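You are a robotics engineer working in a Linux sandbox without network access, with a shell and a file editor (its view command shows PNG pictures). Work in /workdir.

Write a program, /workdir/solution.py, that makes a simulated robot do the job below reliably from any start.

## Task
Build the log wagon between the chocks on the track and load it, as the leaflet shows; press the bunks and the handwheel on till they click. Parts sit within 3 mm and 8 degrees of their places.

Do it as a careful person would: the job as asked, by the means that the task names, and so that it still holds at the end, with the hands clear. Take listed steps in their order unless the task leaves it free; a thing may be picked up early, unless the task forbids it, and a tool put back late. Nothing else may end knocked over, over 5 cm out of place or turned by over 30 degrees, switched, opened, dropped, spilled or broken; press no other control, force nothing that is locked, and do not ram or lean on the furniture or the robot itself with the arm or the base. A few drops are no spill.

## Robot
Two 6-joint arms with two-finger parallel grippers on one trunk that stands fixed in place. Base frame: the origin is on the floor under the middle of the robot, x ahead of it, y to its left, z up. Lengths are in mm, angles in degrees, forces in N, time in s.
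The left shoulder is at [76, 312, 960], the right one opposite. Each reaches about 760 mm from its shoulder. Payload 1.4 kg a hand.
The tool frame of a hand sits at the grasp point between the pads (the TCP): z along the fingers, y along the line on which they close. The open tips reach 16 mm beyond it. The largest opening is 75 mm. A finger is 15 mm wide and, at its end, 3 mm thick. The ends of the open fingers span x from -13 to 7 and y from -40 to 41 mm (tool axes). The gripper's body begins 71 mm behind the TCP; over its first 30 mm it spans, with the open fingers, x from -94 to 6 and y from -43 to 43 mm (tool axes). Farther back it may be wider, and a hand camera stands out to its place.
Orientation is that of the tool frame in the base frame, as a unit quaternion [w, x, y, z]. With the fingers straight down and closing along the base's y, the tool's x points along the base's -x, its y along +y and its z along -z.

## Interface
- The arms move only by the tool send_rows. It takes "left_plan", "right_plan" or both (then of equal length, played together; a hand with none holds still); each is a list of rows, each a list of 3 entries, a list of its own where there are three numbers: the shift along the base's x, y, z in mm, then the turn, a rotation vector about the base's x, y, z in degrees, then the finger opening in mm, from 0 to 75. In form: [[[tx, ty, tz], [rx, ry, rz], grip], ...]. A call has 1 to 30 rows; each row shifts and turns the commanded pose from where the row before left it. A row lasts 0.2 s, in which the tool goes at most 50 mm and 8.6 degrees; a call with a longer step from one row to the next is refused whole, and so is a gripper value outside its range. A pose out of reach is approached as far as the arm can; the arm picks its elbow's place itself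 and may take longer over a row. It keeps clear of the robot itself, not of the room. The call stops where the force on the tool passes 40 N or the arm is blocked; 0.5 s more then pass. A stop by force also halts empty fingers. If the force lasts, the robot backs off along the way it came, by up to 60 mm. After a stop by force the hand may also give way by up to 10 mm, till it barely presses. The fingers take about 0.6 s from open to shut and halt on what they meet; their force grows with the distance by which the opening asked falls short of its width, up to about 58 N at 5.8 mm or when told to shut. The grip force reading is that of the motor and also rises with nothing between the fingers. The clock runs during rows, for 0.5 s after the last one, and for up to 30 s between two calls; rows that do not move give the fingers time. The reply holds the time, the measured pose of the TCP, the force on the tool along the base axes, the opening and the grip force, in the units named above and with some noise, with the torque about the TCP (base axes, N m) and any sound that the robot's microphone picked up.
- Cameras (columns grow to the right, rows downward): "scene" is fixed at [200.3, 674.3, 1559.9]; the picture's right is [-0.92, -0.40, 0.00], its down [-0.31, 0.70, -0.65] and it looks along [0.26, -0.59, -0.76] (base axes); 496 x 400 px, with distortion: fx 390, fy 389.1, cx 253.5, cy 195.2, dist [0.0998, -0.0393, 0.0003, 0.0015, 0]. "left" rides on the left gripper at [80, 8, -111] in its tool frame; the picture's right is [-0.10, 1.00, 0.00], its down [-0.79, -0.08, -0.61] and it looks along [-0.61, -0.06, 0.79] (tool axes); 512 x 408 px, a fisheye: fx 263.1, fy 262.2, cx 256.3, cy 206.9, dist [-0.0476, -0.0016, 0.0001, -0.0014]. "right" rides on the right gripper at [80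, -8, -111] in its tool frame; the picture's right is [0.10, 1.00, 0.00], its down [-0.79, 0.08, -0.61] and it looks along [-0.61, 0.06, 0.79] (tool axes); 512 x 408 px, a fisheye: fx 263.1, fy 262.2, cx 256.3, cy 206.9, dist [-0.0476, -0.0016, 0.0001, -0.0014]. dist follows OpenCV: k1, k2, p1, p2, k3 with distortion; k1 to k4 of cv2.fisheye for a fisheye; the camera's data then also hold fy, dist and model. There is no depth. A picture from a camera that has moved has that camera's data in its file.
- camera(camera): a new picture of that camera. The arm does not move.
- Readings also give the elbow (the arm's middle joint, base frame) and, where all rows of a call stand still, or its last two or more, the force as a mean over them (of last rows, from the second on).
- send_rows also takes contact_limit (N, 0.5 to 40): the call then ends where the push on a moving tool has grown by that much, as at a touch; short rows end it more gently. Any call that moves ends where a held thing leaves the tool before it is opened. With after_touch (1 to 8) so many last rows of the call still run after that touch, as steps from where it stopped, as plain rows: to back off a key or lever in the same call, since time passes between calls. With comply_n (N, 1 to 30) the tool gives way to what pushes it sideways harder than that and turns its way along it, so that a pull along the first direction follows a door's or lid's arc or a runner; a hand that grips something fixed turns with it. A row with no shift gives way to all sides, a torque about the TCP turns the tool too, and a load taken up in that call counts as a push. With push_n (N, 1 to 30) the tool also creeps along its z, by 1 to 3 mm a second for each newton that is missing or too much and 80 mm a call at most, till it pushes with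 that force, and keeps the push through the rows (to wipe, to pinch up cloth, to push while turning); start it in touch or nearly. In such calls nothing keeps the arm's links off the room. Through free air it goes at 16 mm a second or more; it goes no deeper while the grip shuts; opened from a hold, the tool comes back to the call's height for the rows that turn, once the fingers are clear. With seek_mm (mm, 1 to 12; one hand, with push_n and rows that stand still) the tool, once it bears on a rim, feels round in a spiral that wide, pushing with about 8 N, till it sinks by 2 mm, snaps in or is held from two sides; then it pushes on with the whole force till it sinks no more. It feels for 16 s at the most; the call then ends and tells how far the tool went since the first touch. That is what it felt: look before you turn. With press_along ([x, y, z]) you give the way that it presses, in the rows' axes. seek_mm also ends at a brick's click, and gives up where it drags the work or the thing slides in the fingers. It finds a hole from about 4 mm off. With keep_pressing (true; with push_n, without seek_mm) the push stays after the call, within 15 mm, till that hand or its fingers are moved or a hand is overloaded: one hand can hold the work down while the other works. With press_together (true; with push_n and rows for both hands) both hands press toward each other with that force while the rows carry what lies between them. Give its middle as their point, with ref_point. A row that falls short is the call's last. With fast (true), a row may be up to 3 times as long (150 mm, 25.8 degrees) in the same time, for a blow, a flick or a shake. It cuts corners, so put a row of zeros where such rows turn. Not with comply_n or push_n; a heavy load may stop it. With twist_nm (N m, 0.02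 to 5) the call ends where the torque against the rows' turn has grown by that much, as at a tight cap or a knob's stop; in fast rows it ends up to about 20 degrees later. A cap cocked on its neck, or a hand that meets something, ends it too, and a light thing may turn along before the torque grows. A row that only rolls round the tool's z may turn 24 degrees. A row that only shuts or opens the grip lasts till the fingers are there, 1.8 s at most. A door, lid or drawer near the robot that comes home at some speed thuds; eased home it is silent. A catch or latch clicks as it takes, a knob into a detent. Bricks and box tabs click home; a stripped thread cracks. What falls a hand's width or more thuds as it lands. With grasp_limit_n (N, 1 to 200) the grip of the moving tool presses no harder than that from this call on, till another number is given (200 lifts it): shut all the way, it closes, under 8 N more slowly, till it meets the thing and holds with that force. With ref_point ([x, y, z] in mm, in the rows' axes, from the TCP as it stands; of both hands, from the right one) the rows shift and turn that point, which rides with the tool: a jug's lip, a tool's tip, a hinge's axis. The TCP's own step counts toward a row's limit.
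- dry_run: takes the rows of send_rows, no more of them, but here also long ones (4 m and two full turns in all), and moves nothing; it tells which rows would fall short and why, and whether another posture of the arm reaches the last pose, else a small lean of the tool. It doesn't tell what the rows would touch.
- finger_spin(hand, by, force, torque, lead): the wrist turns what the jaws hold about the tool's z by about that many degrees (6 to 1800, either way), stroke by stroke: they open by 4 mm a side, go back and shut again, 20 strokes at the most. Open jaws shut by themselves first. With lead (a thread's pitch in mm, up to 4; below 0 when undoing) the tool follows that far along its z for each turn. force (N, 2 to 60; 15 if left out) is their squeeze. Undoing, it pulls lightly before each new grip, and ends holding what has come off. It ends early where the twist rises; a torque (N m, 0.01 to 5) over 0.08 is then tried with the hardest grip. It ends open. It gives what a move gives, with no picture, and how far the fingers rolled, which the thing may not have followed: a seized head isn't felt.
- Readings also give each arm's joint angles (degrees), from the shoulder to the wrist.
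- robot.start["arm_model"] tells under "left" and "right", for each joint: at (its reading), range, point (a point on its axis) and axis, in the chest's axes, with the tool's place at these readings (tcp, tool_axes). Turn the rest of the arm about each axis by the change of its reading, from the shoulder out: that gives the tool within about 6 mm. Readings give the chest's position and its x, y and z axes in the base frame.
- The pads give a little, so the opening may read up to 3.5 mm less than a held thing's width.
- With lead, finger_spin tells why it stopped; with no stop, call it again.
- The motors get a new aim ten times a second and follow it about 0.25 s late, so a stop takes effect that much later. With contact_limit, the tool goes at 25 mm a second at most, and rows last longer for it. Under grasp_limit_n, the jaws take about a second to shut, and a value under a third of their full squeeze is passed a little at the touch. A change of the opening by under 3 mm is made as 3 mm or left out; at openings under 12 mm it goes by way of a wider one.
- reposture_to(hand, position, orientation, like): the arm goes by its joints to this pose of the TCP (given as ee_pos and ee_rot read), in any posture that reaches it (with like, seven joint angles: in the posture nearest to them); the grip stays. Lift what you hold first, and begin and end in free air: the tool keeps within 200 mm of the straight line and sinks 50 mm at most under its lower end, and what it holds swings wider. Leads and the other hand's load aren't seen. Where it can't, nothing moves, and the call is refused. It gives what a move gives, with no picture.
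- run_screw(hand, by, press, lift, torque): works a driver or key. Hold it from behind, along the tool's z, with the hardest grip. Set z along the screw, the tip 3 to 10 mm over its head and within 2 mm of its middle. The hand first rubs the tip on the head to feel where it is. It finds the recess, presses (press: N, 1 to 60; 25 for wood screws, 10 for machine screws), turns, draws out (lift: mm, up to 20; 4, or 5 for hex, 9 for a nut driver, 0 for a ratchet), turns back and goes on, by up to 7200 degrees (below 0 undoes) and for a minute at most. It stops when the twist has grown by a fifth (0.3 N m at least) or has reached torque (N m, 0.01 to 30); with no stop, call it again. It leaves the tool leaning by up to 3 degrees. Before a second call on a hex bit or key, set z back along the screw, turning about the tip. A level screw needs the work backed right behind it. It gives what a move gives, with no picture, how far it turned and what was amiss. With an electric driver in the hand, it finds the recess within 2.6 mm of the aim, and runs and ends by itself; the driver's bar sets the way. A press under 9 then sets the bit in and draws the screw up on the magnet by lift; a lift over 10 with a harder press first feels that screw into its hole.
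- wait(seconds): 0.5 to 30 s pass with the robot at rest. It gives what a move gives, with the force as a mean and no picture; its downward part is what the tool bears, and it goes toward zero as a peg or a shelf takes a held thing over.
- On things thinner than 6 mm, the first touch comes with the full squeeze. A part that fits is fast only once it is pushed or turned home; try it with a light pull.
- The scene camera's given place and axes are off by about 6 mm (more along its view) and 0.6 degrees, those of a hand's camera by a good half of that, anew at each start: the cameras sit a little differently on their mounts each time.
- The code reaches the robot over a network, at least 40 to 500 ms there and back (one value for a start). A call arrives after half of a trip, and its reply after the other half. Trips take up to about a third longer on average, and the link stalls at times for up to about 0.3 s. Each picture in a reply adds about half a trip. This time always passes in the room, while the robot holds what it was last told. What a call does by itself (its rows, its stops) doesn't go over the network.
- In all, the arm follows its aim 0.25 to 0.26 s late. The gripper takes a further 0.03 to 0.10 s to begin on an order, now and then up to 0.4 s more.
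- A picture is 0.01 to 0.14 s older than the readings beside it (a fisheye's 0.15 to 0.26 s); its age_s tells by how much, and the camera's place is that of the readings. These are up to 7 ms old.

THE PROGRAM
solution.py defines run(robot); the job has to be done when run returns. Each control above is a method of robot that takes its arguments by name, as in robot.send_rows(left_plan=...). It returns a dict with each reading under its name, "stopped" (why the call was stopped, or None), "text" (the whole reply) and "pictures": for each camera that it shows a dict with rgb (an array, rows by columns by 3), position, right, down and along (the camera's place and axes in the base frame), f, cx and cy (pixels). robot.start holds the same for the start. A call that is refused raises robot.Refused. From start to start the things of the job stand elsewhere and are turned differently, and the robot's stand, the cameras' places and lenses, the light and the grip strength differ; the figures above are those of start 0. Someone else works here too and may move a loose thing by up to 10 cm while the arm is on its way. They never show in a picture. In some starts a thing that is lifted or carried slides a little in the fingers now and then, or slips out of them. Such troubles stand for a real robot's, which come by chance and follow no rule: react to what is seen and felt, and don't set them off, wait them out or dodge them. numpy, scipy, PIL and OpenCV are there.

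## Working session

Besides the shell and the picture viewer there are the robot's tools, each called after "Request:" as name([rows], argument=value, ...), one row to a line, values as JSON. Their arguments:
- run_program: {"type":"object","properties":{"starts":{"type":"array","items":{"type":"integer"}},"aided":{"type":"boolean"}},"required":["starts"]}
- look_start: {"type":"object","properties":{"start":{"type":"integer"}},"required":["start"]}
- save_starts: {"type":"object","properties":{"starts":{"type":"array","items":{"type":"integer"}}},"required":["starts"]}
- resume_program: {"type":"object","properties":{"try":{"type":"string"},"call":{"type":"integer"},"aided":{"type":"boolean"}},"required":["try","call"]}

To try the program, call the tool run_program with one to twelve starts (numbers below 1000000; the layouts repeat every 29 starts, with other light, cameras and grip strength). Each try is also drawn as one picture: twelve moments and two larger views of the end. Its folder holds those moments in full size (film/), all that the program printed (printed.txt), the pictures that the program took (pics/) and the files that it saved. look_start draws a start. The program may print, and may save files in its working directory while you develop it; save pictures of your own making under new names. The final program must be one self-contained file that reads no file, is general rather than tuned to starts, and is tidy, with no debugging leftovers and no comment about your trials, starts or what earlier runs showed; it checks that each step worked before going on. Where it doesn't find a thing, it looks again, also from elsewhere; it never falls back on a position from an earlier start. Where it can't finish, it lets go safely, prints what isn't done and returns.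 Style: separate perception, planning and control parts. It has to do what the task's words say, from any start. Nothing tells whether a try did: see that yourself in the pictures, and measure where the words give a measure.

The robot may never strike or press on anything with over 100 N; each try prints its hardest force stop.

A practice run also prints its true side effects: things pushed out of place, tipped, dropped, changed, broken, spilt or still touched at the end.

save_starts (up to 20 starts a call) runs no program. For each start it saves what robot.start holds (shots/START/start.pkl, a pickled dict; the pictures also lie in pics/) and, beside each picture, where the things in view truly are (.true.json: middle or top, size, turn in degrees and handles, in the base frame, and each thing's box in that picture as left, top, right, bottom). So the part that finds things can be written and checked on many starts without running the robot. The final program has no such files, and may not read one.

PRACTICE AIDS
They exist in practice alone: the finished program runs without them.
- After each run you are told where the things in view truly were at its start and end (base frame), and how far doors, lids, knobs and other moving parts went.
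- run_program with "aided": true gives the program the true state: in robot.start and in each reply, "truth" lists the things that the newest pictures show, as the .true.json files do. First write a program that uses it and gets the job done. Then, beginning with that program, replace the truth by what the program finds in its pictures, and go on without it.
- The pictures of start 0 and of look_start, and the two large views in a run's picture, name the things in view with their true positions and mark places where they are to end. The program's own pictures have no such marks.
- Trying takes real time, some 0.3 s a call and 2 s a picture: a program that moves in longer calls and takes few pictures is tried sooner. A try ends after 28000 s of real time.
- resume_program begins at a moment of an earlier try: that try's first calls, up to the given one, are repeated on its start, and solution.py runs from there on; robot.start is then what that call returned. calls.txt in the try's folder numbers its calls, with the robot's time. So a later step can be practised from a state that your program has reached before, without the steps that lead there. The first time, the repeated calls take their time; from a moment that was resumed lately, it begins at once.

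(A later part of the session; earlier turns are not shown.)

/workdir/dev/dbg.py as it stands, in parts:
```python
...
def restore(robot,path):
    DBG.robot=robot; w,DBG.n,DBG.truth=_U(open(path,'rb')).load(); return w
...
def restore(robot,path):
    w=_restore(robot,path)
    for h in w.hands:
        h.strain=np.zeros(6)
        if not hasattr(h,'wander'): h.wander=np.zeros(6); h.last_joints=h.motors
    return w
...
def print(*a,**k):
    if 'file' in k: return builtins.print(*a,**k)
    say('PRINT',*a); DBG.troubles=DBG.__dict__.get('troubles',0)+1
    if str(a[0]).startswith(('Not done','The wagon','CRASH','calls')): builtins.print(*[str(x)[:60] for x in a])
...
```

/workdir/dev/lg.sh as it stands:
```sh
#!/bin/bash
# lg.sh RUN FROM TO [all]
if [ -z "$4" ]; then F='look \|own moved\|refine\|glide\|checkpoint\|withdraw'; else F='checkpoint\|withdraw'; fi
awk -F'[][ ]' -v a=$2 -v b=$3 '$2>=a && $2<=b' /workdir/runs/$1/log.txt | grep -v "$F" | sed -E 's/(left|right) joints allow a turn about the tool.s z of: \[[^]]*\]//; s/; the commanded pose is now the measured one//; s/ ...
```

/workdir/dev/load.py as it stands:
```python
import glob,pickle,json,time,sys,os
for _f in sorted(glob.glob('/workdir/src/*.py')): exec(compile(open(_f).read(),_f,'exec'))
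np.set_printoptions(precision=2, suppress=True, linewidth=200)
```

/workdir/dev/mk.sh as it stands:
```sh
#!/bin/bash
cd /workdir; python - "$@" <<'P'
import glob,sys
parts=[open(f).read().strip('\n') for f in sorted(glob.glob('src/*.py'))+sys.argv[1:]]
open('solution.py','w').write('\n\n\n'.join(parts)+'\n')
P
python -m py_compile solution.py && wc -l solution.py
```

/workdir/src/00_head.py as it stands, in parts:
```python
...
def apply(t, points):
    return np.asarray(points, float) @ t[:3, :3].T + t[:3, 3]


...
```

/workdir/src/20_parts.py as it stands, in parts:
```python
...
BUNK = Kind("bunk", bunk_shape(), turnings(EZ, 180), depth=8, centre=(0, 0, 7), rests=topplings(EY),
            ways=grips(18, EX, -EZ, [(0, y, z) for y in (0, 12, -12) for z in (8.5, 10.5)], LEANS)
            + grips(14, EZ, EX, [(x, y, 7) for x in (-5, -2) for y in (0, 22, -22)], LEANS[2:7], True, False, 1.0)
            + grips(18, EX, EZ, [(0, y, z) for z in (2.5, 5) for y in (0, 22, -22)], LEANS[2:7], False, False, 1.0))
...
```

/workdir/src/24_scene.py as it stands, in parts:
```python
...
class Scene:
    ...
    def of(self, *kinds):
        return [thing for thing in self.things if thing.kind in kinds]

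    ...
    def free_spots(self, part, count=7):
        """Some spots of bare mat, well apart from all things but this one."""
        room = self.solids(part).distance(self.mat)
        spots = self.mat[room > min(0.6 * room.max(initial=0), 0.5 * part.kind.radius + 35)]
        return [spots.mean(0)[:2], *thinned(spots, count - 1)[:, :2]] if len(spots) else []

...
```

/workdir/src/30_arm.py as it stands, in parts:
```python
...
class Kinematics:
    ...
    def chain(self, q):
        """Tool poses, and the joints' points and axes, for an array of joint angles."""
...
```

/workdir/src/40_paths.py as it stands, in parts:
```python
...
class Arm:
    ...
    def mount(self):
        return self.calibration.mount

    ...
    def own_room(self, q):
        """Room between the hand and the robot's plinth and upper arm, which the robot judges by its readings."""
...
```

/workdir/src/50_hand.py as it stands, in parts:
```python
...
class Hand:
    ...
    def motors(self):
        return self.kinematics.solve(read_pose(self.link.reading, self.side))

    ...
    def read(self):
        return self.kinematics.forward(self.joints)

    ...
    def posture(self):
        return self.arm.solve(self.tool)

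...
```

```bash
cd /workdir; cat src/15_fit.py; ls; ls tries 2>/dev/null | tail -3
```

```text
# ======================================================================================================
# Perception: fitting shapes to the edges in pictures
# ======================================================================================================

def sample(image, pixels):
    """The image's values at an array of pixels that has two dimensions."""
    pixels = pixels.astype(np.float32)
    return cv2.remap(image, pixels[..., 0], pixels[..., 1], cv2.INTER_LINEAR, borderMode=cv2.BORDER_REPLICATE)


def in_picture(view, points, tangents):
    """Pixels and unit normals of lines in the picture, and which of them the picture shows."""
    pixels = view.project(points)
    normals = unit(view.project(points + 0.5 * tangents) - pixels)[:, ::-1] * [-1, 1]
    return pixels, normals, view.shows(pixels)


def nearest_edges(view, pixels, normals, reach):
    """How far along each normal the likeliest edge lies (px), and how clear it is (0 to 1)."""
    offsets = np.arange(-reach - 1, reach + 1.01, 0.5)
    line = pixels[:, None] + offsets[:, None] * normals[:, None]
    side = normals[:, None, ::-1] * [-1, 1]
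    profile = sum(sample(view.tone, line + k * side) for k in (-1, 0, 1)) / 3
    slope = np.linalg.norm(profile[:, 2:] - profile[:, :-2], axis=2)
    strength = slope / (0.03 * profile[:, 1:-1].mean(2) + view.noise)
    offsets, middle = offsets[2:-2], slope[:, 1:-1]
    peak = (middle >= slope[:, :-2]) & (middle > slope[:, 2:])
    merit = peak * np.sqrt(strength[:, 1:-1]) * np.exp(-(offsets / reach) ** 2)
    best, rows = merit.argmax(1), np.arange(len(pixels))
    a, b, c = slope[rows, best], slope[rows, best + 1], slope[rows, best + 2]
    fine = 0.25 * (a - c) / np.minimum(a - 2 * b + c, -1e-6)
    clear = np.clip((strength[rows, best + 1] - 0.7) / 1.8, 0, 1) * (merit[rows, best] > 0)
    return offsets[best] + np.clip(fine, -0.3, 0.3), clear


def pixel_jacobian(view, points, pixels, normals, pivot):
    """How far lines move along their normals (px) when their points are nudged about the pivot."""
    moved = view.project(points[:, None] + 0.1 * np.eye(3)) - pixels[:, None]
    gradient = (moved * normals[:, None]).sum(2) / 0.1
    return np.c_[gradient, np.cross(points - pivot, gradient)]


def visible_lines(shape, t, view, screens=Solids()):
    """The lines of a shape at pose t that the view shows: points, pixels and normals."""
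    eye = view.pose[:3, 3]
    points, tangents = shape.outline(apply(inverse(t), eye))
    points, tangents = apply(t, points), tangents @ t[:3, :3].T
    pixels, normals, shown = in_picture(view, points, tangents)
    if not isinstance(shape, Fingers):
        shown &= ~view.fingers_hide(points)
        shown[shown] = ~(view.screens + screens).hides(points[shown], eye, skin=-0.4)
    return points[shown], pixels[shown], normals[shown]


def spread_prior(spread, about_pose=np.eye(4)):
    """Information matrix from standard deviations (mm, degrees) along and about the axes of a pose."""
    weights = 1 / (np.array(spread, float) * [1, 1, 1, *[np.pi / 180] * 3]) ** 2
    lever = np.eye(6)
    lever[:3, 3:] = np.cross(about_pose[:3, 3], np.eye(3))
    local = np.kron(np.eye(2), about_pose[:3, :3].T) @ lever
    return local.T @ np.diag(weights) @ local


class Fit:
    """A fitted pose, with the share of the shape's lines that the pictures bear out."""

    def __init__(self, t, support=0.0, count=0, information=np.zeros((6, 6))):
        self.pose, self.support, self.count, self.information, self.merit = t, support, count, information, support


def edge_terms(shape, t, view, reach, screens):
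    """For each visible line: how it moves with the shape, how far off its edge lies, and how clear that is."""
    points, pixels, normals = visible_lines(shape, t, view, screens)
    if not len(points):
        return np.zeros((0, 6)), np.zeros(0), np.zeros(0)
    jac = pixel_jacobian(view, points, pixels, normals, t[:3, 3])
    if not isinstance(shape, Fingers) and np.ptp(shape.hull, axis=0).max() < 160:
        # The size of a small thing in a picture is too unsure to tell how far it is.
        sight = unit(points.mean(0) - view.pose[:3, 3])
        jac -= np.outer(jac[:, :3] @ sight, np.r_[sight, np.cross(points.mean(0) - t[:3, 3], sight)])
    return jac, *nearest_edges(view, pixels, normals, reach)


def support(jac, offset, clear, step):
    return (clear * np.exp(-((offset - jac @ step) / 0.8) ** 2)).sum() / (len(offset) + 5)


def robust_step(jac, offset, clear, reach, prior, pull):
    """The step that brings the lines onto their edges, the information gained, and the lines' support."""
    step = np.zeros(len(prior))
    for width in (reach, 0.5 * reach, 0.3 * reach):
        weight = clear / (1 + ((offset - jac @ step) / width) ** 2) ** 2
        information = jac.T @ (jac * weight[:, None])
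        step = np.linalg.solve(information + prior, jac.T @ (weight * offset) + pull)
    return step, information, support(jac, offset, clear, step)


def fit_shape(shape, t, views, prior, reaches=(5, 4, 3, 2, 1.5, 1.5), screens=Solids(), anchor=None):
    """Moves the shape onto the edges of the views, held by the prior at the anchor (or where it began)."""
    anchor = t if anchor is None else anchor
    result = Fit(t)
    for reach in reaches:
        jac, offset, clear = map(np.concatenate, zip(*(edge_terms(shape, t, view, reach, screens) for view in views)))
        if len(offset) < 8:
            return Fit(t)
        step, information, share = robust_step(jac, offset, clear, reach, prior, prior @ difference(anchor, t))
        t = nudged(t, step)
        result = Fit(t, share, len(offset), information)
    return result


def best_fit(shape, guesses, views, prior, screens, merit, anchor=None):
    """The fit of most merit that starts from one of the guesses."""
    fits = sorted((fit_shape(shape, guess, views[:3], prior, (5, 4, 3, 2), screens, anchor) for guess in guesses), key=merit)
    return max((fit_shape(shape, fit.pose, views, prior, (3, 2, 1.5), screens, anchor) for fit in fits[-3:]), key=merit)


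def adjust(priors, views, screens, reaches=(5, 4, 3, 2, 1.5, 1.5)):
    """Moves things and cameras together until the things' lines lie on the pictures' edges.

    priors tells for each thing how firmly it is held to its place on its carrier, which may be a view or
    another of the things. Gives each thing's Fit; the views get their new poses and covariances."""
    nodes = [*views, *priors]
    part = {node: slice(6 * k, 6 * k + 6) for k, node in enumerate(nodes)}
    prior = linalg.block_diag(*(np.linalg.inv(view.covariance) for view in views), *priors.values())
    anchors = {view: view.pose for view in views} | {thing: thing.own for thing in priors}

    def motion(node, point):
        """How the unknowns move what rides with a node, as a nudge about a point."""
        matrix = np.zeros((6, len(prior)))
        while node is not None:
            if node in part:
                matrix[:, part[node]] = np.eye(6)
                matrix[:3, part[node]][:, 3:] = np.cross(point - node.pose[:3, 3], np.eye(3))
            node = getattr(node, "carrier", None)
        return matrix

    for reach in reaches:
        terms = {}
        for thing, view in itertools.product(priors, views):
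            t = thing.pose
            jac, offset, clear = edge_terms(thing.kind.shape, t, view, reach, screens[thing])
            terms[thing, view] = jac @ (motion(thing, t[:3, 3]) - motion(view, t[:3, 3])), offset, clear
        pull = np.concatenate([difference(node.pose @ inverse(getattr(node, "own", node.pose)) @ anchors[node], node.pose)
                               for node in nodes])
        step, information, _ = robust_step(*map(np.concatenate, zip(*terms.values())), reach, prior, prior @ pull)
        for node in nodes:
            node.pose = nudged(node.pose, step[part[node]])
    covariance = np.linalg.inv(information + prior)
    for view in views:
        own = np.linalg.inv(view.covariance)
        view.covariance = combined(own, np.linalg.inv(covariance[part[view], part[view]]) - own)
    fits = {}
    for thing in priors:
        shown = [terms[thing, view] for view in views]
        fits[thing] = Fit(thing.pose, support(*map(np.concatenate, zip(*shown)), step), sum(len(term[1]) for term in shown))
        fits[thing].each = [(round(support(*term, step), 2), len(term[1])) for term in shown]
    return fits
__pycache__
dev
pics
runs
shots
solution.py
src
start0
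v
```

```bash
cd /workdir; python3 - <<'E'
import re,glob,collections
import numpy as np
rows=collections.defaultdict(list)
for f in sorted(glob.glob('runs/065_start*/log.txt')):
    for l in open(f):
        m=re.match(r'\[(\d+) \d+s\]\s+([a-z ]+?) ((?:\d\.\d\d/\d+ ?)+) own moved',l)
        if m:
            e=[(float(a),int(b)) for a,b in (x.split('/') for x in m.group(3).split())]
            n=sum(b for a,b in e)
            s=sum(a*(b+5) for a,b in e)/(n+5)
            rows[m.group(2)].append((round(s,2),f[14:16],int(m.group(1)),m.group(3)))
for k,v in rows.items():
    s=np.array([x[0] for x in v]); print(k,len(s),np.percentile(s,[0,1,3,10,50,90]).round(2))
for x in sorted(rows['log'])[:30]: print(x)
E
grep -E "refine log \[" runs/065_start*/log.txt | sed -E 's/.*start([0-9]+).*\] s([0-9.]+) p([-0-9.]+).*/\2 \3 \1/' | sort | head -20 | tr '\n' ';'
```

```text
wheelset 226 [0.39 0.47 0.52 0.57 0.62 0.66]
frame 1015 [0.47 0.55 0.62 0.66 0.74 0.8 ]
coupler 394 [0.35 0.44 0.47 0.51 0.62 0.73]
bunk 536 [0.51 0.54 0.6  0.66 0.78 0.86]
handwheel 243 [0.33 0.41 0.46 0.5  0.57 0.65]
stake 590 [0.41 0.48 0.52 0.59 0.71 0.78]
log 546 [0.27 0.46 0.5  0.58 0.68 0.77]
(0.27, '76', 883, '0.22/130 0.35/57')
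(0.3, '76', 879, '0.20/143 0.41/123')
(0.33, '76', 874, '0.33/66')
(0.34, '76', 866, '0.34/158')
(0.35, '76', 863, '0.35/158')
(0.46, '83', 1080, '0.46/114')
(0.47, '81', 1314, '0.35/54 0.53/78')
(0.47, '83', 1216, '0.47/91')
(0.48, '83', 1085, '0.48/114')
(0.49, '78', 1211, '0.49/113')
(0.49, '83', 1087, '0.49/114')
(0.5, '79', 807, '0.50/123')
(0.5, '80', 1276, '0.50/145')
(0.5, '81', 1072, '0.50/112')
(0.5, '83', 1214, '0.50/91')
(0.5, '85', 890, '0.50/108')
(0.5, '85', 892, '0.50/116')
(0.5, '85', 900, '0.52/116 0.43/56')
(0.51, '77', 1005, '0.51/114')
(0.51, '79', 805, '0.51/120')
(0.51, '85', 783, '0.51/143')
(0.52, '78', 1203, '0.52/113')
(0.52, '78', 1209, '0.52/107')
(0.52, '80', 1274, '0.52/145')
(0.52, '85', 918, '0.53/116 0.45/54')
(0.53, '74', 876, '0.53/144')
(0.53, '77', 1007, '0.53/114')
(0.53, '81', 1074, '0.53/121')
(0.53, '83', 1206, '0.53/123')
(0.53, '83', 1209, '0.53/89')
0.26 0.32 74;0.29 0.34 77;0.30 0.35 80;0.33 0.47 86;0.43 0.46 84;0.44 0.41 78;0.49 0.50 79;0.57 0.54 81;0.57 0.55 81;0.60 0.55 83;0.60 0.57 83;0.61 0.54 79;0.61 0.58 75;0.62 0.55 75;0.62 0.59 74;0.63 0.56 75;0.63 0.57 74;0.64 0.52 80;0.64 0.54 77;0.65 0.51 80;
```

```bash
cd /workdir; W=170 dev/lg.sh 065_start85 826 1000 a | grep -v "look \|(track)" | grep -v "bunk\|  frame\| frame \| stake \|coupler \|handwheel " | head -80
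```

```text
827 let_go [-0.2 -0.2 -1.6]
829 log 0.64/158 0.70/158 own moved [-0.48 0.28 -1.7 -0. -0.9 -0.08] at [494.59 146.44 844.37]
829 run RESULT far log [-0.49 0. 0.04] 0.6
829 PLAN near log [ 480.55 -146.56 765.6 ] right cost 5.8 take [ 0.04 0.35 -0.94] 46 put [ 0.61 0.34 -0.72] 38 stage None 6.9s
833 log 0.73/150 own moved [ 0.02 -0.35 -0.01 0.67 0.02 0.04] at [ 480.57 -146.91 765.58]
836 log 0.75/158 own moved [-0.06 -0. 0. -0.27 -0.01 -0.04] at [ 480.51 -146.91 765.58]
840 glide right left -0.3 off [ 0.89 -0.35] F [-0.7 0. 2.5] 4 calls
842 log 0.69/149 own moved [-0.43 -0.06 -0.01 0.27 0. 0.07] at [ 480.69 -146.94 765.61]
844 log 0.72/151 own moved [ 0.06 0.03 0.1 -0.02 0.12 -0.04] at [ 479.04 -147.42 789.63]
844 take opening 28.5
849 log 0.69/152 0.78/138 own moved [0.09 0.04 0.13 0.04 0.22 0.09] at [469.74 146.63 898.9 ]
853 log 0.63/147 0.65/134 own moved [0.12 0.03 0.33 0.01 0.13 0.02] at [468.17 144.7 861.94]
855 glide right left -0.5 off [ 1.07 -1.37] F [-1.9 -3.4 0. ] 2 calls
858 glide right left -0.3 off [0.52 0.28] F [-1.3 -1.4 0.6] 3 calls
858 align [-0.28 1.04 11.17] 0.6
864 glide right left 0.0 off [-0.44 0.27] F [-1.6 -3. 2. ] 6 calls
866 log 0.62/142 0.80/126 own moved [-0.06 0.02 -0.14 0.03 -0.1 0.09] at [463.44 146.16 851.25]
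866 lower 6.5 [-0.11 -0.41 6.73] 0.4 [-1.6 -3. 2. ]
871 glide right left -1.0 off [-0.24 -0.35] F [-3. -3.7 -0.5] 5 calls
873 log 0.59/139 0.80/124 own moved [-0.02 -0.05 -0.03 0.02 -0. 0.02] at [463.4 145.73 845.56]
873 lower 2 [ 0.28 -0.52 1.01] 0.4 [-3. -3.7 -0.5]
875 let_go [ 2. 4.7 -0.4]
877 log 0.63/138 0.75/147 own moved [ 0.18 0.78 -0.96 0. 0.6 -0.12] at [464.22 145.54 844.48]
877 log 0.75/99 0.80/125 own moved [-0.33 0.77 -0.1 0.59 0.57 0.36] at [495.54 146.8 844.56]
877 run RESULT near log [0.46 0.26 0.05] 0.3
877 PLAN top log [ 536.28 -145.13 765.65] right cost 2.3 take [-0.08 0.64 -0.77] 46 put [ 0.14 0.64 -0.75] 38 stage None 0.4s
881 log 0.65/147 own moved [ 0.42 1.07 0.07 1.57 0.05 -0.02] at [ 536.7 -144.06 765.72]
884 log 0.59/121 own moved [ 0.14 0.09 0.01 -0.24 -0.02 -0.13] at [ 536.84 -143.97 765.73]
888 glide right left -1.3 off [-0.67 -0.23] F [0.3 1. 1.1] 4 calls
890 log 0.50/108 own moved [-0.67 0.28 0.19 0.13 -0.01 0.21] at [ 536.17 -143.69 765.92]
892 log 0.50/116 own moved [ 0.1 0.02 0.1 -0.05 0.11 -0.07] at [ 535.58 -143.85 789.69]
892 take opening 28.5
897 log 0.53/116 0.65/55 own moved [-0.05 0.16 -0.21 -0.2 -0.12 -0.17] at [477.93 144.49 897.85]
900 log 0.52/116 0.43/56 own moved [-0.06 -0.24 -0.21 0.14 -0.13 0.17] at [478.1 144.9 885.19]
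901 glide right left 0.3 off [-1.03 -0.89] F [-3.8 -4.2 -0.2] 1 calls
905 glide right left -3.2 off [-0.37 -0.26] F [4.1 3.4 0.5] 4 calls
905 align [ 0.25 -0.39 8.26] 0.4
909 glide right left 0.2 off [-0.09 0.08] F [2.1 2.7 0.5] 4 calls
911 log 0.52/116 0.56/55 own moved [ 0.11 0.05 0.02 -0.01 0.1 -0.01] at [479.56 146.4 876.59]
911 lower 6.5 [ 0.06 -0.17 6.65] 0.3 [2.1 2.7 0.5]
916 glide right left -0.6 off [1. 1.13] F [4.8 4.2 2.1] 5 calls
918 log 0.53/116 0.45/54 own moved [ 0.09 0.1 0.07 -0.02 0.01 -0.02] at [480.32 148.31 872.06]
918 lower 2 [-1.78 0.33 2.14] 0.4 [4.8 4.2 2.1]
931 glide right left 0.4 off [0.74 0.38] F [2.5 2.1 2.7] 12 calls
933 log 0.55/116 0.45/53 own moved [-0.27 -0.31 -0.36 0.15 -0.35 0.19] at [481.97 146.23 873.09]
933 lower 2 [0.16 1.97 3.17] 0.5 [2.5 2.1 2.7]
935 let_go [ 0.9 0.8 -2.6]
937 log 0.62/151 0.42/37 own moved [-0.29 -2.27 -3.4 0. 0.1 -0.62] at [479.74 146.34 869.87]
937 log 0.66/103 0.46/41 own moved [ 0.56 -1.09 1.96 -1.21 1.02 -0.33] at [463.91 145.19 846.33]
937 log 0.70/62 0.57/9 own moved [-1.65 -0.22 -0.12 0.23 0.16 -1.78] at [496.13 148.46 844.28]
937 run RESULT top log [-0.13 -0.3 -0.23] 1.1
943 log 0.67/153 0.65/60 own moved [ 0.86 0.81 -0.36 0.25 -1. -0.35] at [479.93 145.29 869.26]
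943 log 0.72/142 0.64/18 own moved [-0.05 0.47 -3.11 0.05 -0.63 -0.11] at [463.81 145.05 842.95]
943 log 0.83/95 0.00/0 own moved [ 0.01 0.09 0.07 -0.01 -0.18 -0.38] at [495.63 148.32 844.12]
949 log 0.63/51 0.67/145 own moved [-0.54 -0.1 0.55 -0.28 0.28 0.26] at [479.76 145.87 870.02]
949 log 0.59/14 0.58/85 own moved [ 0.17 -0.44 1.05 0.09 -0.68 -0.02] at [463.27 145.03 844.21]
949 log 0.00/0 0.79/76 own moved [-1.02 -1.6 0.09 0.04 0.28 2.21] at [493.94 149.52 844.4 ]
949 review False
956 search [514.53 197.8 819.18]
969 search [495.63 148.69 843.9 ]
974 log 0.69/153 0.65/62 own moved [ 0.67 0.23 -0.7 -0.04 -0.24 -0.26] at [480.02 145.19 869.13]
974 log 0.74/144 0.61/19 own moved [-0.14 0.06 -0.69 -0.17 0.47 -0.36] at [463.37 145.06 843.33]
974 log 0.85/95 0.00/0 own moved [ 0.33 0.06 0.16 -0.01 -0.09 -0.41] at [495.84 148.15 843.83]
980 log 0.63/51 0.67/145 own moved [-0.52 -0.31 0.59 -0.24 0.25 0.32] at [479.68 145.71 869.94]
980 log 0.54/15 0.52/85 own moved [ 1.02 -0.24 1.17 0.12 -0.59 0.02] at [463.08 144.14 844.72]
980 log 0.00/0 0.82/77 own moved [-0.91 -0.94 0.34 0.02 -0.03 1.39] at [494.87 149.14 844.39]
980 review False
994 search [495.72 148.54 843.91]
999 log 0.68/154 0.62/60 own moved [ 0.45 0.16 -0.6 0.01 -0.26 -0.33] at [479.91 145.27 869.15]
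999 log 0.77/141 0.61/19 own moved [-0.97 0.19 -1.19 -0.04 0.52 -0.1 ] at [463.37 145.01 843.34]
999 log 0.82/95 0.00/0 own moved [ 0.23 0.06 0.12 -0.01 -0.02 -0.51] at [495.85 148.12 843.81]
```

```bash
cd /workdir; W=170 dev/lg.sh 065_start80 1308 1472 a | grep -v "look \|(track)" | grep -v "bunk\|  frame\| frame \| stake \|coupler \|handwheel " | head -80
```

```text
1308 let_go [ 1. 0.3 -1.9]
1310 log 0.58/157 0.66/158 own moved [-1.04 -2.13 -2.71 0. -0.4 0.17] at [546.55 151.39 844.47]
1310 run RESULT far log [-1.04 -2.33 -0.12] 0.7
1310 PLAN near log [ 530.61 -132.2 765.69] right cost 6.2 take [ 0.1 0.35 -0.93] 46 put [ 0.72 0.34 -0.6 ] 38 stage None 7.4s
1314 log 0.73/152 own moved [ 0.65 0.37 0.02 0.36 -0.01 -0. ] at [ 531.27 -131.83 765.71]
1317 log 0.71/156 own moved [-0.09 -0.05 -0. -0.17 0.01 -0.15] at [ 531.18 -131.88 765.71]
1321 glide right left -1.5 off [-0.52 -0.03] F [-0.2 0.2 2.6] 4 calls
1323 log 0.64/151 own moved [ 0.1 0.13 0.03 -0.05 0. 0.06] at [ 531.17 -131.74 765.73]
1325 log 0.69/152 own moved [ 0.02 -0.02 0.04 0.02 0.03 0.05] at [ 528.72 -133.24 789.28]
1325 take opening 28.6
1330 log 0.69/155 0.70/138 own moved [ 0.31 0.05 0.49 -0.05 0.5 -0.14] at [523.91 152.32 900.68]
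1334 log 0.64/150 0.79/130 own moved [-0.03 -0.03 0.12 -0. 0.02 -0. ] at [523.25 147.6 862.69]
1337 glide right left -0.1 off [ 0.86 -0.77] F [-0.6 -1.3 0.7] 3 calls
1340 glide right left -0.0 off [ 0.18 -0.27] F [-1.7 -3.5 0.6] 3 calls
1340 align [ 0.27 0.71 11.47] 0.6
1346 glide right left -0.2 off [0.54 0.51] F [-1.2 -0.8 0.4] 6 calls
1348 log 0.56/143 0.76/116 own moved [-0.09 0.17 -0.01 -0. -0.1 0.05] at [518.72 150.88 850.42]
1348 lower 6.5 [-0.44 0.18 5.92] 0.4 [-1.2 -0.8 0.4]
1351 glide right left -0.3 off [-0.11 0.05] F [-3.5 -4.7 1.2] 3 calls
1353 log 0.58/137 0.74/115 own moved [-0.02 -0.12 -0.07 0.01 -0.07 -0. ] at [518.28 150.48 846.17]
1353 lower 2 [ 0.03 -0.43 1.66] 0.5 [-3.5 -4.7 1.2]
1355 let_go [ 3.7 4.5 -2.3]
1357 log 0.60/145 0.73/143 own moved [ 0.06 0.02 -1.61 -0. 0.8 -0.09] at [518.15 150.39 844.58]
1357 log 0.72/99 0.81/125 own moved [-0.3 0.82 0.52 0.47 0.19 -0.99] at [547.85 151.87 844.97]
1357 run RESULT near log [ 0.09 -0.41 0.05] 0.3
1357 PLAN top log [ 586.61 -134.26 765.13] right cost 0.9 take [ 0.19 0.34 -0.92] 46 put [-0.3 0.17 -0.94] 42 stage [333.2 59.74 756.33] 1.8s
1361 log 0.63/154 own moved [ 0.37 0.43 0.02 0.31 -0.01 -0.01] at [ 586.98 -133.83 765.15]
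1364 log 0.59/151 own moved [-0. -0.03 -0. 0.1 -0. -0.04] at [ 586.98 -133.86 765.14]
1368 glide right left -0.2 off [-0.36 0.84] F [-4.1 -0.3 0.9] 4 calls
1370 log 0.61/146 own moved [ 0.59 0.31 0.09 0.08 -0. 0.01] at [ 586.91 -133.53 765.11]
1371 >> send_rows {} stopped in row 6 (right hand): the held thing left the tool / stopped in row 6 (right hand): the held thing left the tool; the commanded pose is now 
1371 PRINT top log: the right arm was stopped: stopped in row 6 (right hand): the held thing left the tool
1377 refine log [ 586.49 -137.52 765.28] s0.71 p0.53 up 0.99 3 0.9s
1377 FIND log 1 3 views -> [array([ 586.49, -137.52, 765.28])] 0
1377 search [ 586.49 -137.52 765.28]
1377 PLAN top log [ 586.49 -137.52 765.28] right cost 0.9 take [ 0.18 -0. -0.98] 46 put [ 0. 0. -1.] 42 stage [333.2 59.74 756.33] 1.6s
1380 log 0.74/74 own moved [ 0.25 -0.18 0.01 0.29 -0.01 -0.13] at [ 586.74 -137.7 765.29]
1383 log 0.65/71 own moved [ 0.02 -0.06 0. -0.08 0.01 -0. ] at [ 586.76 -137.76 765.29]
1386 glide right left 0.1 off [ 0.94 -0.35] F [-1.4 0.3 1. ] 3 calls
1388 log 0.66/61 own moved [ 0.31 -0.16 0.04 -1.82 0.04 -0.65] at [ 588.57 -137.98 765.62]
1390 log 0.69/61 own moved [-0.03 -0.05 -0.1 -0. -0.18 0.04] at [ 584.48 -138.98 788.08]
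1390 take opening 28.8
1393 log 0.69/60 own moved [-0.13 -0. -0.65 -0. 0.16 0.03] at [332.83 58.49 777.86]
1395 log 0.66/60 own moved [-0.04 0.01 -0.21 0. -0.1 0.04] at [332.75 61.4 761.63]
1401 glide right left 0.3 off [-1.01 0.85] F [-2.6 -1.5 4.7] 6 calls
1403 let_go [-0.8 0. -2.5]
1404 log 0.61/75 own moved [ 0.26 0.6 0. -0.07 -0.14 1.31] at [332.44 61.18 756.33]
1404 set_down None
1404 PLAN top log [332.44 61.18 756.33] left cost 0.4 take [ 0. -0. -1.] 46 put [ 0.17 -0. -0.98] 38 stage None 0.2s
1408 log 0.60/74 own moved [ 0.29 0.03 0.01 0.13 0.23 -0.39] at [332.73 61.21 756.34]
1411 log 0.64/70 own moved [-0.29 -0.84 0.01 -0.54 -0.97 0.57] at [332.43 60.37 756.35]
1414 glide left left -0.8 off [0.22 0.83] F [-2.2 2.5 0.7] 3 calls
1416 log 0.67/57 own moved [-0.18 -0.28 0. -0.17 -0.14 0.05] at [332.64 60.77 756.35]
1418 log 0.72/56 own moved [ 0. -0.01 0.01 -0. -0.17 -0.02] at [332.53 60.85 781.76]
1418 take opening 28.6
1423 log 0.59/56 0.73/130 own moved [ 1.72 0.27 -0.61 -0. 1.01 0.21] at [533.26 152.55 898.32]
1426 log 0.64/56 0.70/129 own moved [-0.17 0.05 -0.02 -0.01 0.24 0.08] at [534.3 149.65 888.74]
1427 glide left left -0.3 off [-1.4 0.13] F [ 3. -0.1 0.6] 1 calls
1432 glide left left -0.8 off [-0.11 -0.17] F [0.6 0.2 1.1] 5 calls
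1432 align [ 0.17 -0.11 10.73] 0.3
1439 glide left left -2.0 off [-0.74 -0.05] F [ 1.1 -1.1 -0.5] 7 calls
1441 log 0.50/56 0.71/125 own moved [ 0.1 0.11 -0.13 0.01 -0.01 0.16] at [532.97 149.34 875.88]
1441 lower 6.5 [ 0.27 -0.65 5.4 ] 0.5 [ 1.1 -1.1 -0.5]
1447 glide left left -1.2 off [-0.29 0.15] F [1.7 0.5 0.9] 6 calls
1449 log 0.45/56 0.74/117 own moved [-0.06 -0.03 0.29 -0.01 -0.12 -0.03] at [533.06 149.64 871.04]
1449 lower 2 [ 0.2 -0.4 0.52] 0.3 [1.7 0.5 0.9]
1451 let_go [-0.4 0.4 -2.6]
1453 log 0.54/75 0.73/106 own moved [-0.3 0.45 -0.52 0.01 0.05 -0.16] at [533.13 149.9 870.7 ]
1453 log 0.55/25 0.74/134 own moved [ 0.52 0.66 -0.15 0.07 -0.44 -0.43] at [518.27 149.24 844.7 ]
1453 log 0.79/34 0.81/23 own moved [ 0.19 0.22 0.81 0.73 -2.54 -1.02] at [547.5 151.08 846.4 ]
1453 run RESULT top log [-0.09 0.06 0. ] 0.4
1459 log 0.64/155 0.60/158 own moved [ 0.15 -0.19 0.26 0.01 0.35 0.21] at [533.28 150.66 870.37]
1459 log 0.74/120 0.66/94 own moved [ 0.01 -0.49 -0. -0.68 0.21 0.21] at [517.94 150.04 844.2 ]
1459 log 0.82/93 0.66/67 own moved [ 0.04 0.07 -1.01 0.05 2.41 1. ] at [547.76 151.72 844.69]
1465 log 0.67/52 0.70/106 own moved [-0.78 -0.06 -0.15 -0.15 -0.09 -0.22] at [533.74 150.75 870.4 ]
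1465 log 0.56/15 0.68/76 own moved [-0.18 -0.95 2.27 0.13 1.74 0.08] at [517.34 149.6 846.75]
1465 log 0.00/0 0.79/98 own moved [-1.21 -1.54 1.32 0.04 1.61 1.52] at [546.56 152.43 846.1 ]
1465 review False
1472 search [547.44 152.65 846.15]
1472 PLAN BLOCKERS far log [('log', array([547.44, 152.65, 846.15]))]
```

```bash
cd /workdir; W=260 dev/lg.sh 065_start86 380 560 | grep -v "bear\|SNAPP" | head -50; grep -n "out of reach" runs/065_start86/log.txt | head -2 | cut -c1-700
```

```text
382 (track) 0.45/340 0.45/96 sup 0.46 [420.32 -2.95 741.69]
393 (track) 0.45/333 0.46/96 sup 0.46 [420.33 -2.95 741.68]
401 align [0.42 0.04 8.36] 0.2
407 (track) 0.46/336 0.46/96 sup 0.47 [420.32 -2.96 741.66]
407 lower 3.5 [ 0.11 -0.17 3.25] 0.5 [-3.6 -0.6 1.6]
410 (track) 0.45/337 0.44/95 sup 0.45 [420.3 -2.98 741.63]
410 lower 2 [-0.2 0.01 2.25] 0.5 [-0.6 -0.7 1.9]
412 let_go [ 0.4 -1.2 -2.5]
414 (track) 0.47/311 0.43/94 sup 0.46 [420.32 -2.91 741.66]
414 run RESULT right coupler [-0.55 0.2 -0.12] 5.3
428 search [ 420.07 -127.11 796.37]
428 PLAN left bunk [ 298.14 -352.62 757.12] right cost 1.4 take [ 0.34 -0.01 -0.94] 34 put [ 0.34 -0. -0.94] 26 stage None 0.2s
441 take opening 17.2
446 (track) 0.49/405 0.69/160 sup 0.55 [420.33 -3. 741.62]
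449 (track) 0.47/396 0.64/143 sup 0.52 [420.36 -3.07 741.58]
462 (track) 0.48/399 0.61/139 sup 0.52 [420.37 -3.12 741.52]
470 align [ 0.04 -0.45 7.62] 0.7
477 (track) 0.45/436 0.63/140 sup 0.50 [420.36 -3.17 741.51]
477 lower 4 [ 0.47 -0.32 3.07] 1.1 [1.6 1.3 0.5]
482 >> send_rows {} None / heard: snap
485 let_go [-1.5 -1.1 -1.7]
487 (track) 0.49/409 0.60/138 sup 0.52 [420.37 -3.23 741.54]
487 run RESULT left bunk [ 0.02 -0.03 0.39] 0.2
487 PLAN right bunk [ 209.98 -330.45 751.1 ] right cost 8.5 take [ 0.08 -0.16 -0.98] 30 put [-0.27 0.81 -0.52] 20 stage [220.16 96.26 742. ] 5.0s
491 (track) 0.00/0 sup 0.00 [420.37 -3.23 741.54]
494 (track) 0.00/0 sup 0.00 [420.37 -3.23 741.54]
500 (track) 0.00/0 sup 0.00 [420.37 -3.23 741.54]
502 (track) 0.00/0 sup 0.00 [420.37 -3.23 741.54]
502 take opening 13.2
506 (track) 0.00/0 sup 0.00 [420.37 -3.23 741.54]
508 (track) 0.00/0 sup 0.00 [420.37 -3.23 741.54]
515 let_go [ 1.7 2.6 -2.7]
516 (track) 0.00/0 sup 0.00 [420.37 -3.23 741.54]
516 set_down None
523 FIND bunk 1 3 views -> [array([223.98, 93.95, 749.3 ])] 0
523 search [223.93 94.11 756.29]
523 PLAN right bunk [223.98 93.95 749.3 ] left cost 9.4 take [-0.14 -0.11 -0.98] 34 put [-0.27 -0.81 -0.52] 24 stage [264.44 -6.8 750.9 ] 4.2s
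525 >> send_rows {} None left hand out of reach, approached as far as the arm can: row 25 (row 25: the arm would meet the robot's body; short by 2.0 mm and 3.0 degrees) / 
525 PRINT right bunk: the left arm was stopped: out of reach
525 PLAN right bunk [223.98 93.95 749.3 ] left cost 12.4 take [-0.14 -0.11 -0.98] 34 put [-0.27 -0.81 -0.52] 24 stage [264.44 -6.8 750.9 ] 6.0s
527 >> send_rows {} None left hand out of reach, approached as far as the arm can: row 1 (row 1: the arm would meet the robot's body; short by 5.0 mm and 5.0 degrees) / 
527 PRINT right bunk: the left arm was stopped: out of reach
527 PLAN right bunk [223.98 93.95 749.3 ] left cost 15.4 take [-0.14 -0.11 -0.98] 34 put [-0.27 -0.81 -0.52] 24 stage [264.44 -6.8 750.9 ] 7.8s
529 >> send_rows {} None left hand out of reach, approached as far as the arm can: row 1 (row 1: the arm would meet the robot's body; short by 4.0 mm and 5.0 degrees) / 
529 PRINT right bunk: the left arm was stopped: out of reach
529 PLAN right bunk [223.98 93.95 749.3 ] left cost 18.4 take [-0.14 -0.11 -0.98] 34 put [-0.27 -0.81 -0.52] 24 stage [264.44 -6.8 750.9 ] 6.7s
531 >> send_rows {} None left hand out of reach, approached as far as the arm can: row 1 (row 1: the arm would meet the robot's body; short by 5.0 mm and 5.0 degrees) / 
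531 PRINT right bunk: the left arm was stopped: out of reach
531 PLAN right bunk [223.98 93.95 749.3 ] left cost 21.4 take [-0.14 -0.11 -0.98] 34 put [-0.27 -0.81 -0.52] 24 stage [264.44 -6.8 750.9 ] 6.6s
533 >> send_rows {} None left hand out of reach, approached as far as the arm can: row 1 (row 1: the arm would meet the robot's body; short by 5.0 mm and 5.0 degrees) / 
497:[525 159s]    >> send_rows {} None left hand out of reach, approached as far as the arm can: row 25 (row 25: the arm would meet the robot's body; short by 2.0 mm and 3.0 degrees) / left joints allow a turn about the tool's z of: [0.0, -220.0]
498:[525 159s] PRINT right bunk: the left arm was stopped: out of reach
```

```bash
cd /workdir; cat dev/off.py; cat src/30_arm.py; sed -n 150,200p dev/dbg.py
```

```text
exec(open('/workdir/dev/data.py').read())
exec(open('/workdir/dev/dbg.py').read())
sys.tracebacklimit=6
print=builtins.print
def say(*a): builtins.print(*a)
def checkpoint(w,name): pass
# ======================================================================================================
# The arms' geometry, and how their true poses differ from their readings
# ======================================================================================================

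JOINTS = [0, 1, 3, 4, 5, 6]


def read_pose(reading, side):
    w, x, y, z = reading[side + "_ee_rot"]
    return pose(reading[side + "_ee_pos"], Rotation.from_quat([x, y, z, w]).as_matrix())


class Kinematics:
    """Six joints: one upright, three parallel, and two that cross in the wrist."""

    def __init__(self, start, side):
        model = start["arm_model"][side]
        chest = pose(start["chest position"], np.array(start["chest axes"]).T)
        self.rest = np.array(model["at"])[JOINTS]
        self.limits = np.array(model["range"])[JOINTS]
        self.points = apply(chest, np.array(model["point"])[JOINTS])
        self.axes = unit(np.array(model["axis"])[JOINTS] @ chest[:3, :3].T)
        self.tool = chest @ pose(model["tcp"], np.array(model["tool_axes"]).T)
        self.tool[:3, :3] = Rotation.from_matrix(self.tool[:3, :3]).as_matrix()
        self.wrist = self.points[5] + self.axes[5] * ((self.points[4] - self.points[5]) @ self.axes[5])
        self.plane = np.cross(self.axes[0], self.axes[1]) + 1j * self.axes[0]
        self.links = np.diff(self.points[1:4] @ self.plane)
        self.straight = self.rest[2] + np.degrees(np.angle(self.links[0] / self.links[1]))

    def chain(self, q):
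        """Tool poses, and the joints' points and axes, for an array of joint angles."""
        q = np.radians(np.asarray(q, float) - self.rest)
        t = np.broadcast_to(np.eye(4), q.shape[:-1] + (4, 4))
        points, axes = [], []
        for k in range(6):
            points.append(t[..., :3, :3] @ self.points[k] + t[..., :3, 3])
            axes.append(t[..., :3, :3] @ self.axes[k])
            step = np.zeros(t.shape) + np.eye(4)
            step[..., :3, :3] = turns(self.axes[k], q[..., k])
            step[..., :3, 3] = self.points[k] - step[..., :3, :3] @ self.points[k]
            t = t @ step
        return t @ self.tool, np.stack(points, -2), np.stack(axes, -2)

    def forward(self, q):
        return self.chain(q)[0]

    def solve(self, t):
        """Joint angles, elbow up, for an array of tool poses; the elbow is straight where one is too far."""
        def angle(axis, a, b):
            return np.arctan2(np.cross(a, b) @ axis, (a * b).sum(-1) - (a @ axis) * (b @ axis))

        up, normal, bend, roll = self.axes[[0, 1, 4, 5]]
        move = np.asarray(t) @ inverse(self.tool)
        wrist = move[..., :3, :3] @ self.wrist + move[..., :3, 3] - self.points[0]
        swing = angle(up, self.wrist - self.points[0], wrist)
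        back = turns(up, -swing)
        wrist, rot = (back @ wrist[..., None])[..., 0] + self.points[0], back @ move[..., :3, :3]
        rest = angle(bend, normal, roll)
        flex = np.sign(rest) * np.arccos(np.clip(rot @ roll @ normal, -1, 1)) - rest
        pitch = angle(normal, turns(bend, flex) @ roll, rot @ roll)
        twist = angle(roll, bend, turns(bend, -flex) @ turns(normal, -pitch) @ rot @ bend)
        target = (wrist - turns(normal, pitch) @ (self.wrist - self.points[3]) - self.points[1]) @ self.plane
        a, b = self.links
        cosine = (np.abs(target) ** 2 - abs(a) ** 2 - abs(b) ** 2) / (2 * abs(a * b))
        elbow = np.angle(a / b) + np.arccos(np.clip(cosine, -1, 1))
        shoulder = np.angle(target / (a + b * np.exp(1j * elbow)))
        change = np.stack([swing, shoulder, elbow, pitch - shoulder - elbow, flex, twist], -1)
        middle = self.limits.mean(1)
        return middle + wrapped(self.rest + np.degrees(change) - middle)

    def within(self, q):
        """The angles, kept inside the joints' limits and away from a straight elbow, where the arm is unsteady."""
        low, high = self.limits.T
        return np.clip(q, np.maximum(low + 0.5, [-999, -999, self.straight + 19, -999, -999, -999]), high - 0.5)

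    def spare(self, q):
        """Degrees left to the nearest joint limit; a nearly straight elbow counts as one."""
        low = np.maximum(self.limits[:, 0], [-180, -180, self.straight + 26, -180, 20, -180])
        high = np.minimum(self.limits[:, 1], [180, 180, 180, 180, 160, 180])
        return np.minimum(q - low, high - q).min(-1)


class Calibration:
    """Learns, picture by picture, where an arm's camera truly is when the motors give a reading.

    The state holds the joints' offsets, their sag under gravity, the offset of the mat's coordinates,
    an error of the camera's mount, and a remainder that holds only near the present posture."""

    MASSES = (1.5, 1.0, 0.5, 0.4, 0.7)
    REMAINDER = np.r_[[1.0] * 3, np.radians([0.3] * 3)]
    ORIGIN = slice(12, 15)

    def __init__(self, kinematics):
        self.kinematics, self.mount, self.posture = kinematics, np.eye(4), None
        self.state = np.r_[np.zeros(6), 0, 0.03, 0.08, 0.4, 0.6, 0, np.zeros(15)]
        spread = np.r_[0.5, 0.6, 0.45, 2.5, 2.2, 2.6, 0.01, 0.05, 0.07, 0.35, 0.9, 0.6, 20, 20, 2,
                       [0.5] * 3, np.radians([0.5] * 3), self.REMAINDER]
        self.covariance = np.diag(spread ** 2)

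    @property
    def begun(self):
        return self.posture is not None

    def _gravity(self, tool, points, axes):
        centres = [*(points[1:4] + points[2:5]) / 2, points[5], apply(tool, (-45, 0, -90))]
        return np.array([sum(axes[j] @ np.cross(centres[k] - points[j], -9.81e-3 * self.MASSES[k] * EZ)
                             for k in range(max(j - 1, 0), 5)) for j in range(6)])

    def _near(self, q):
        return np.exp(-(np.linalg.norm(q - self.posture) / 45) ** 2) if self.begun else 1.0

    def _predict(self, read):
        """The camera's pose at a reading of the tool's pose, and its derivative by the state."""
        q = self.kinematics.solve(read)
        plain = self.kinematics.chain(q)
        load = self._gravity(*plain)
        tool, points, axes = self.kinematics.chain(q + self.state[:6] + self.state[6:12] * load)
        camera = tool @ inverse(plain[0]) @ read @ self.mount @ nudged(np.eye(4), self.state[15:21])
        joints = np.radians(np.c_[np.cross(axes, camera[:3, 3] - points), axes].T)
        jacobian = np.c_[joints, joints * load, np.eye(6, 3), np.kron(np.eye(2), camera[:3, :3]), np.eye(6)]
        return nudged(shifted(camera, self.state[self.ORIGIN]), self._near(q) * self.state[21:]), jacobian

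    def share_origin(self, other):
        """Takes over what the other arm has learnt of the mat's coordinates."""
        k = self.ORIGIN
        self.state[k], self.covariance[k, k] = other.state[k], other.covariance[k, k] + np.eye(3)

    def tool(self, read):
        return self._predict(read)[0] @ inverse(self.mount)

    def reading_for(self, tool):
        read = tool
        for _ in range(3):
            read = read @ inverse(self.tool(read)) @ tool
        return read

    def expect(self, read):
        """The camera's pose at this reading, with its covariance."""
        q = self.kinematics.solve(read)
        kept = 0.95 * self._near(q)
        self.state[21:] *= kept / 0.95
        self.covariance[21:] *= kept
        self.covariance[:, 21:] *= kept
        self.covariance[21:, 21:] += np.diag((1 - kept ** 2) * self.REMAINDER ** 2)
        self.posture = q
        camera, jacobian = self._predict(read)
        return camera, jacobian @ self.covariance @ jacobian.T

    def learn(self, read, camera, covariance):
        """Takes in the camera's pose and its covariance, as they are once a picture has been fitted."""
        state, spread = self.state.copy(), self.covariance
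        for _ in range(3):
            expected, jacobian = self._predict(read)
            before = jacobian @ spread @ jacobian.T
            gain = spread @ jacobian.T @ np.linalg.inv(before)
            self.state = state + gain @ (difference(camera, expected) + jacobian @ (self.state - state))
        values, vectors = np.linalg.eigh(before - covariance)
        self.covariance = spread - gain @ (vectors * np.maximum(values, 0)) @ vectors.T @ gain.T
def restore(robot,path):
    w=_restore4(robot,path)
    for h in w.hands: h.mount_support=getattr(h,'mount_support',0.9)
    return w

_restore5=restore
def restore(robot,path):
    w=_restore5(robot,path); w.link.popped=getattr(w.link,'popped',False); w.efforts=collections.Counter()
    for t in w.scene.things: t.lost=getattr(t,'lost',False)
    for p in w.places: p.end_play=getattr(p,'end_play',TOLERANCE)
    return w
_blockers=Job.blockers
def blockers(self,place):
    r=_blockers(self,place)
    if r: say('PLAN BLOCKERS',place.name,[(t.kind.name,t.centre) for t in r])
    return r
Job.blockers=blockers
traced(Job,'find_unsnapped',lambda s,r,*a:('UNSNAPPED',[(p.name,p.clicked,p.miss(p.part)[0].round(1).tolist()) for p in s.places if p.snaps and p.part]))
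```

```bash
cd /workdir; dev/mk.sh dev/dbg.py >/dev/null; cat dev/data.py | head -30; cat > /tmp/a1.py <<'E'
exec(open('/workdir/dev/off.py').read())
import os; os.chdir('/workdir/runs/065_start86'); print([f for f in sorted(os.listdir('.')) if f.startswith('cp')])
w=restore(None,'cp_0527.pkl')
h=w.left
print('origin',h.arm.origin,'state',h.calibration.state[:6],'posture',h.posture,'motors',h.motors)
print('own_room',h.arm.own_room(h.posture[None]))
print('read',h.read)
tool,points,axes=h.kinematics.chain(h.motors[None]); print(points[0])
print('lens',apply(tool[0],h.arm.mount[:3,3]), 'body', apply(tool[0],[(-44,0,-110),(-80,0,-102),(-44,0,-160)]))
print('mat x',w.scene.mat[:,0].min(),w.scene.mat[:,0].max(), w.scene.free_spots(w.scene.of(BUNK)[1]))
E
python3 /tmp/a1.py 2>&1 | tail -30; grep -h "robot's body\|out of reach" runs/06[0-5]*/log.txt | grep ">>" | sed -E 's/.*\((row [0-9]+: )?([^;]*);.*/\2/' | sort | uniq -c
```

```text
exec(open('/workdir/dev/load.py').read())
def load_views(path):
    D=pickle.load(open(path,'rb')); V=[]; lens={}
    for i,d in enumerate(D['views']):
        if d['side'] not in lens: lens[d['side']]=Lens(d['picture'])
        v=View(d['picture'],lens[d['side']],d['opening']); v.pose,v.covariance,v.share,v.mount=d['pose'],d['cov'],d['share'],d['mount']; v.side=d['side']; v.tag=d['tag']; v.i=i; V.append(v)
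    return D,V
def upright(v,scale=1.0,gamma=0.8,text=None,dots=()):
    im=v.rgb[:,:,::-1]; im=(255*(im/255.)**gamma).astype(np.uint8)
    im=cv2.resize(cv2.rotate(im,cv2.ROTATE_180),None,fx=scale,fy=scale,interpolation=cv2.INTER_AREA if scale<1 else cv2.INTER_CUBIC)
    for px,col in dots:
        for q in ([511,407]-px+.5)*scale-.5: cv2.circle(im,tuple(np.round(q*16).astype(int)),12,col,-1,cv2.LINE_AA,4)
    cv2.putText(im,str(v.i) if text is None else text,(5,18),0,0.6,(0,255,255),2); return im
def crop(v,centre,half=48,sc=4,gamma=0.7,dots=(),text=None):
    u=np.round(v.project(centre)).astype(int)
    im=cv2.warpAffine(v.rgb[:,:,::-1],np.array([[-sc,0,sc*(u[0]+half)],[0,-sc,sc*(u[1]+half)]],float),(2*half*sc,2*half*sc),flags=cv2.INTER_CUBIC)
    im=(255*(im/255.)**gamma).astype(np.uint8)
    for px,col in dots:
        for q in (u+half-px)*sc: cv2.circle(im,tuple(np.round(q*16).astype(int)),14,col,-1,cv2.LINE_AA,4)
    cv2.putText(im,str(v.i) if text is None else text,(5,18),0,0.55,(0,255,255),2); return im
def sheet(ims,cols,name='/workdir/v/a.png'):
    ims=list(ims)
    while len(ims)%cols: ims.append(ims[0]*0)
    cv2.imwrite(name,np.vstack([np.hstack(ims[i:i+cols]) for i in range(0,len(ims),cols)]))
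KINDS={'wheelset':WHEELSET,'wagon frame':FRAME,'knuckle coupler':COUPLER,'stake':STAKE,'log':LOG,'log bunk':BUNK,'brake handwheel':HANDWHEEL,'chocked track':TRACK,'wagon frame board':FRAME_BOARD,'wheel and log board':LOG_BOARD}
def offset(D): return np.r_[wrapped(D['origin']-[-8.5,-5],50),0]
def truth_things(D):
    out=[]
    for t in D['truth']:
        k=KINDS.get(t['name'])
['cp_0065.pkl', 'cp_0109.pkl', 'cp_0172.pkl', 'cp_0230.pkl', 'cp_0273.pkl', 'cp_0300.pkl', 'cp_0375.pkl', 'cp_0428.pkl', 'cp_0487.pkl', 'cp_0523.pkl', 'cp_0525.pkl', 'cp_0527.pkl', 'cp_0529.pkl', 'cp_0531.pkl', 'cp_0533.pkl', 'cp_0535.pkl', 'cp_0537.pkl', 'cp_0539.pkl', 'cp_0541.pkl', 'cp_0543.pkl']
origin [ 3.5  -1.63 -1.82] state [-0.17 -0.46  0.01  3.79 -0.21  2.36] posture [ 49.75  12.59 134.95  32.59  81.13 -87.31] motors [ 50.12  13.   134.6   28.48  81.52 -89.59]
own_room [9.02]
read [[  0.76   0.65  -0.07 252.94]
 [  0.63  -0.76  -0.15  99.15]
 [ -0.15   0.07  -0.99 798.47]
 [  0.     0.     0.     1.  ]]
[[  60.    299.9   919.2 ]
 [  72.85  284.53  960.1 ]
 [ 110.84  238.96 1217.37]
 [ 227.48   99.44 1042.61]
 [ 256.03   65.25  971.56]
 [ 228.36   90.39  933.94]]
lens [326.95 157.49 894.92] body [[226.91  87.39 913.22]
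 [198.95  63.48 910.63]
 [230.39  94.71 962.56]]
mat x 220.1584851057446 320.1584851057446 [array([263.54, -43.94]), array([300.16,  56.26]), array([ 300.16, -143.74]), array([220.16, -43.74]), array([300.16, -53.74]), array([ 220.16, -123.74]), array([240.16,  26.26])]
     11 the arm would meet the robot's body
```

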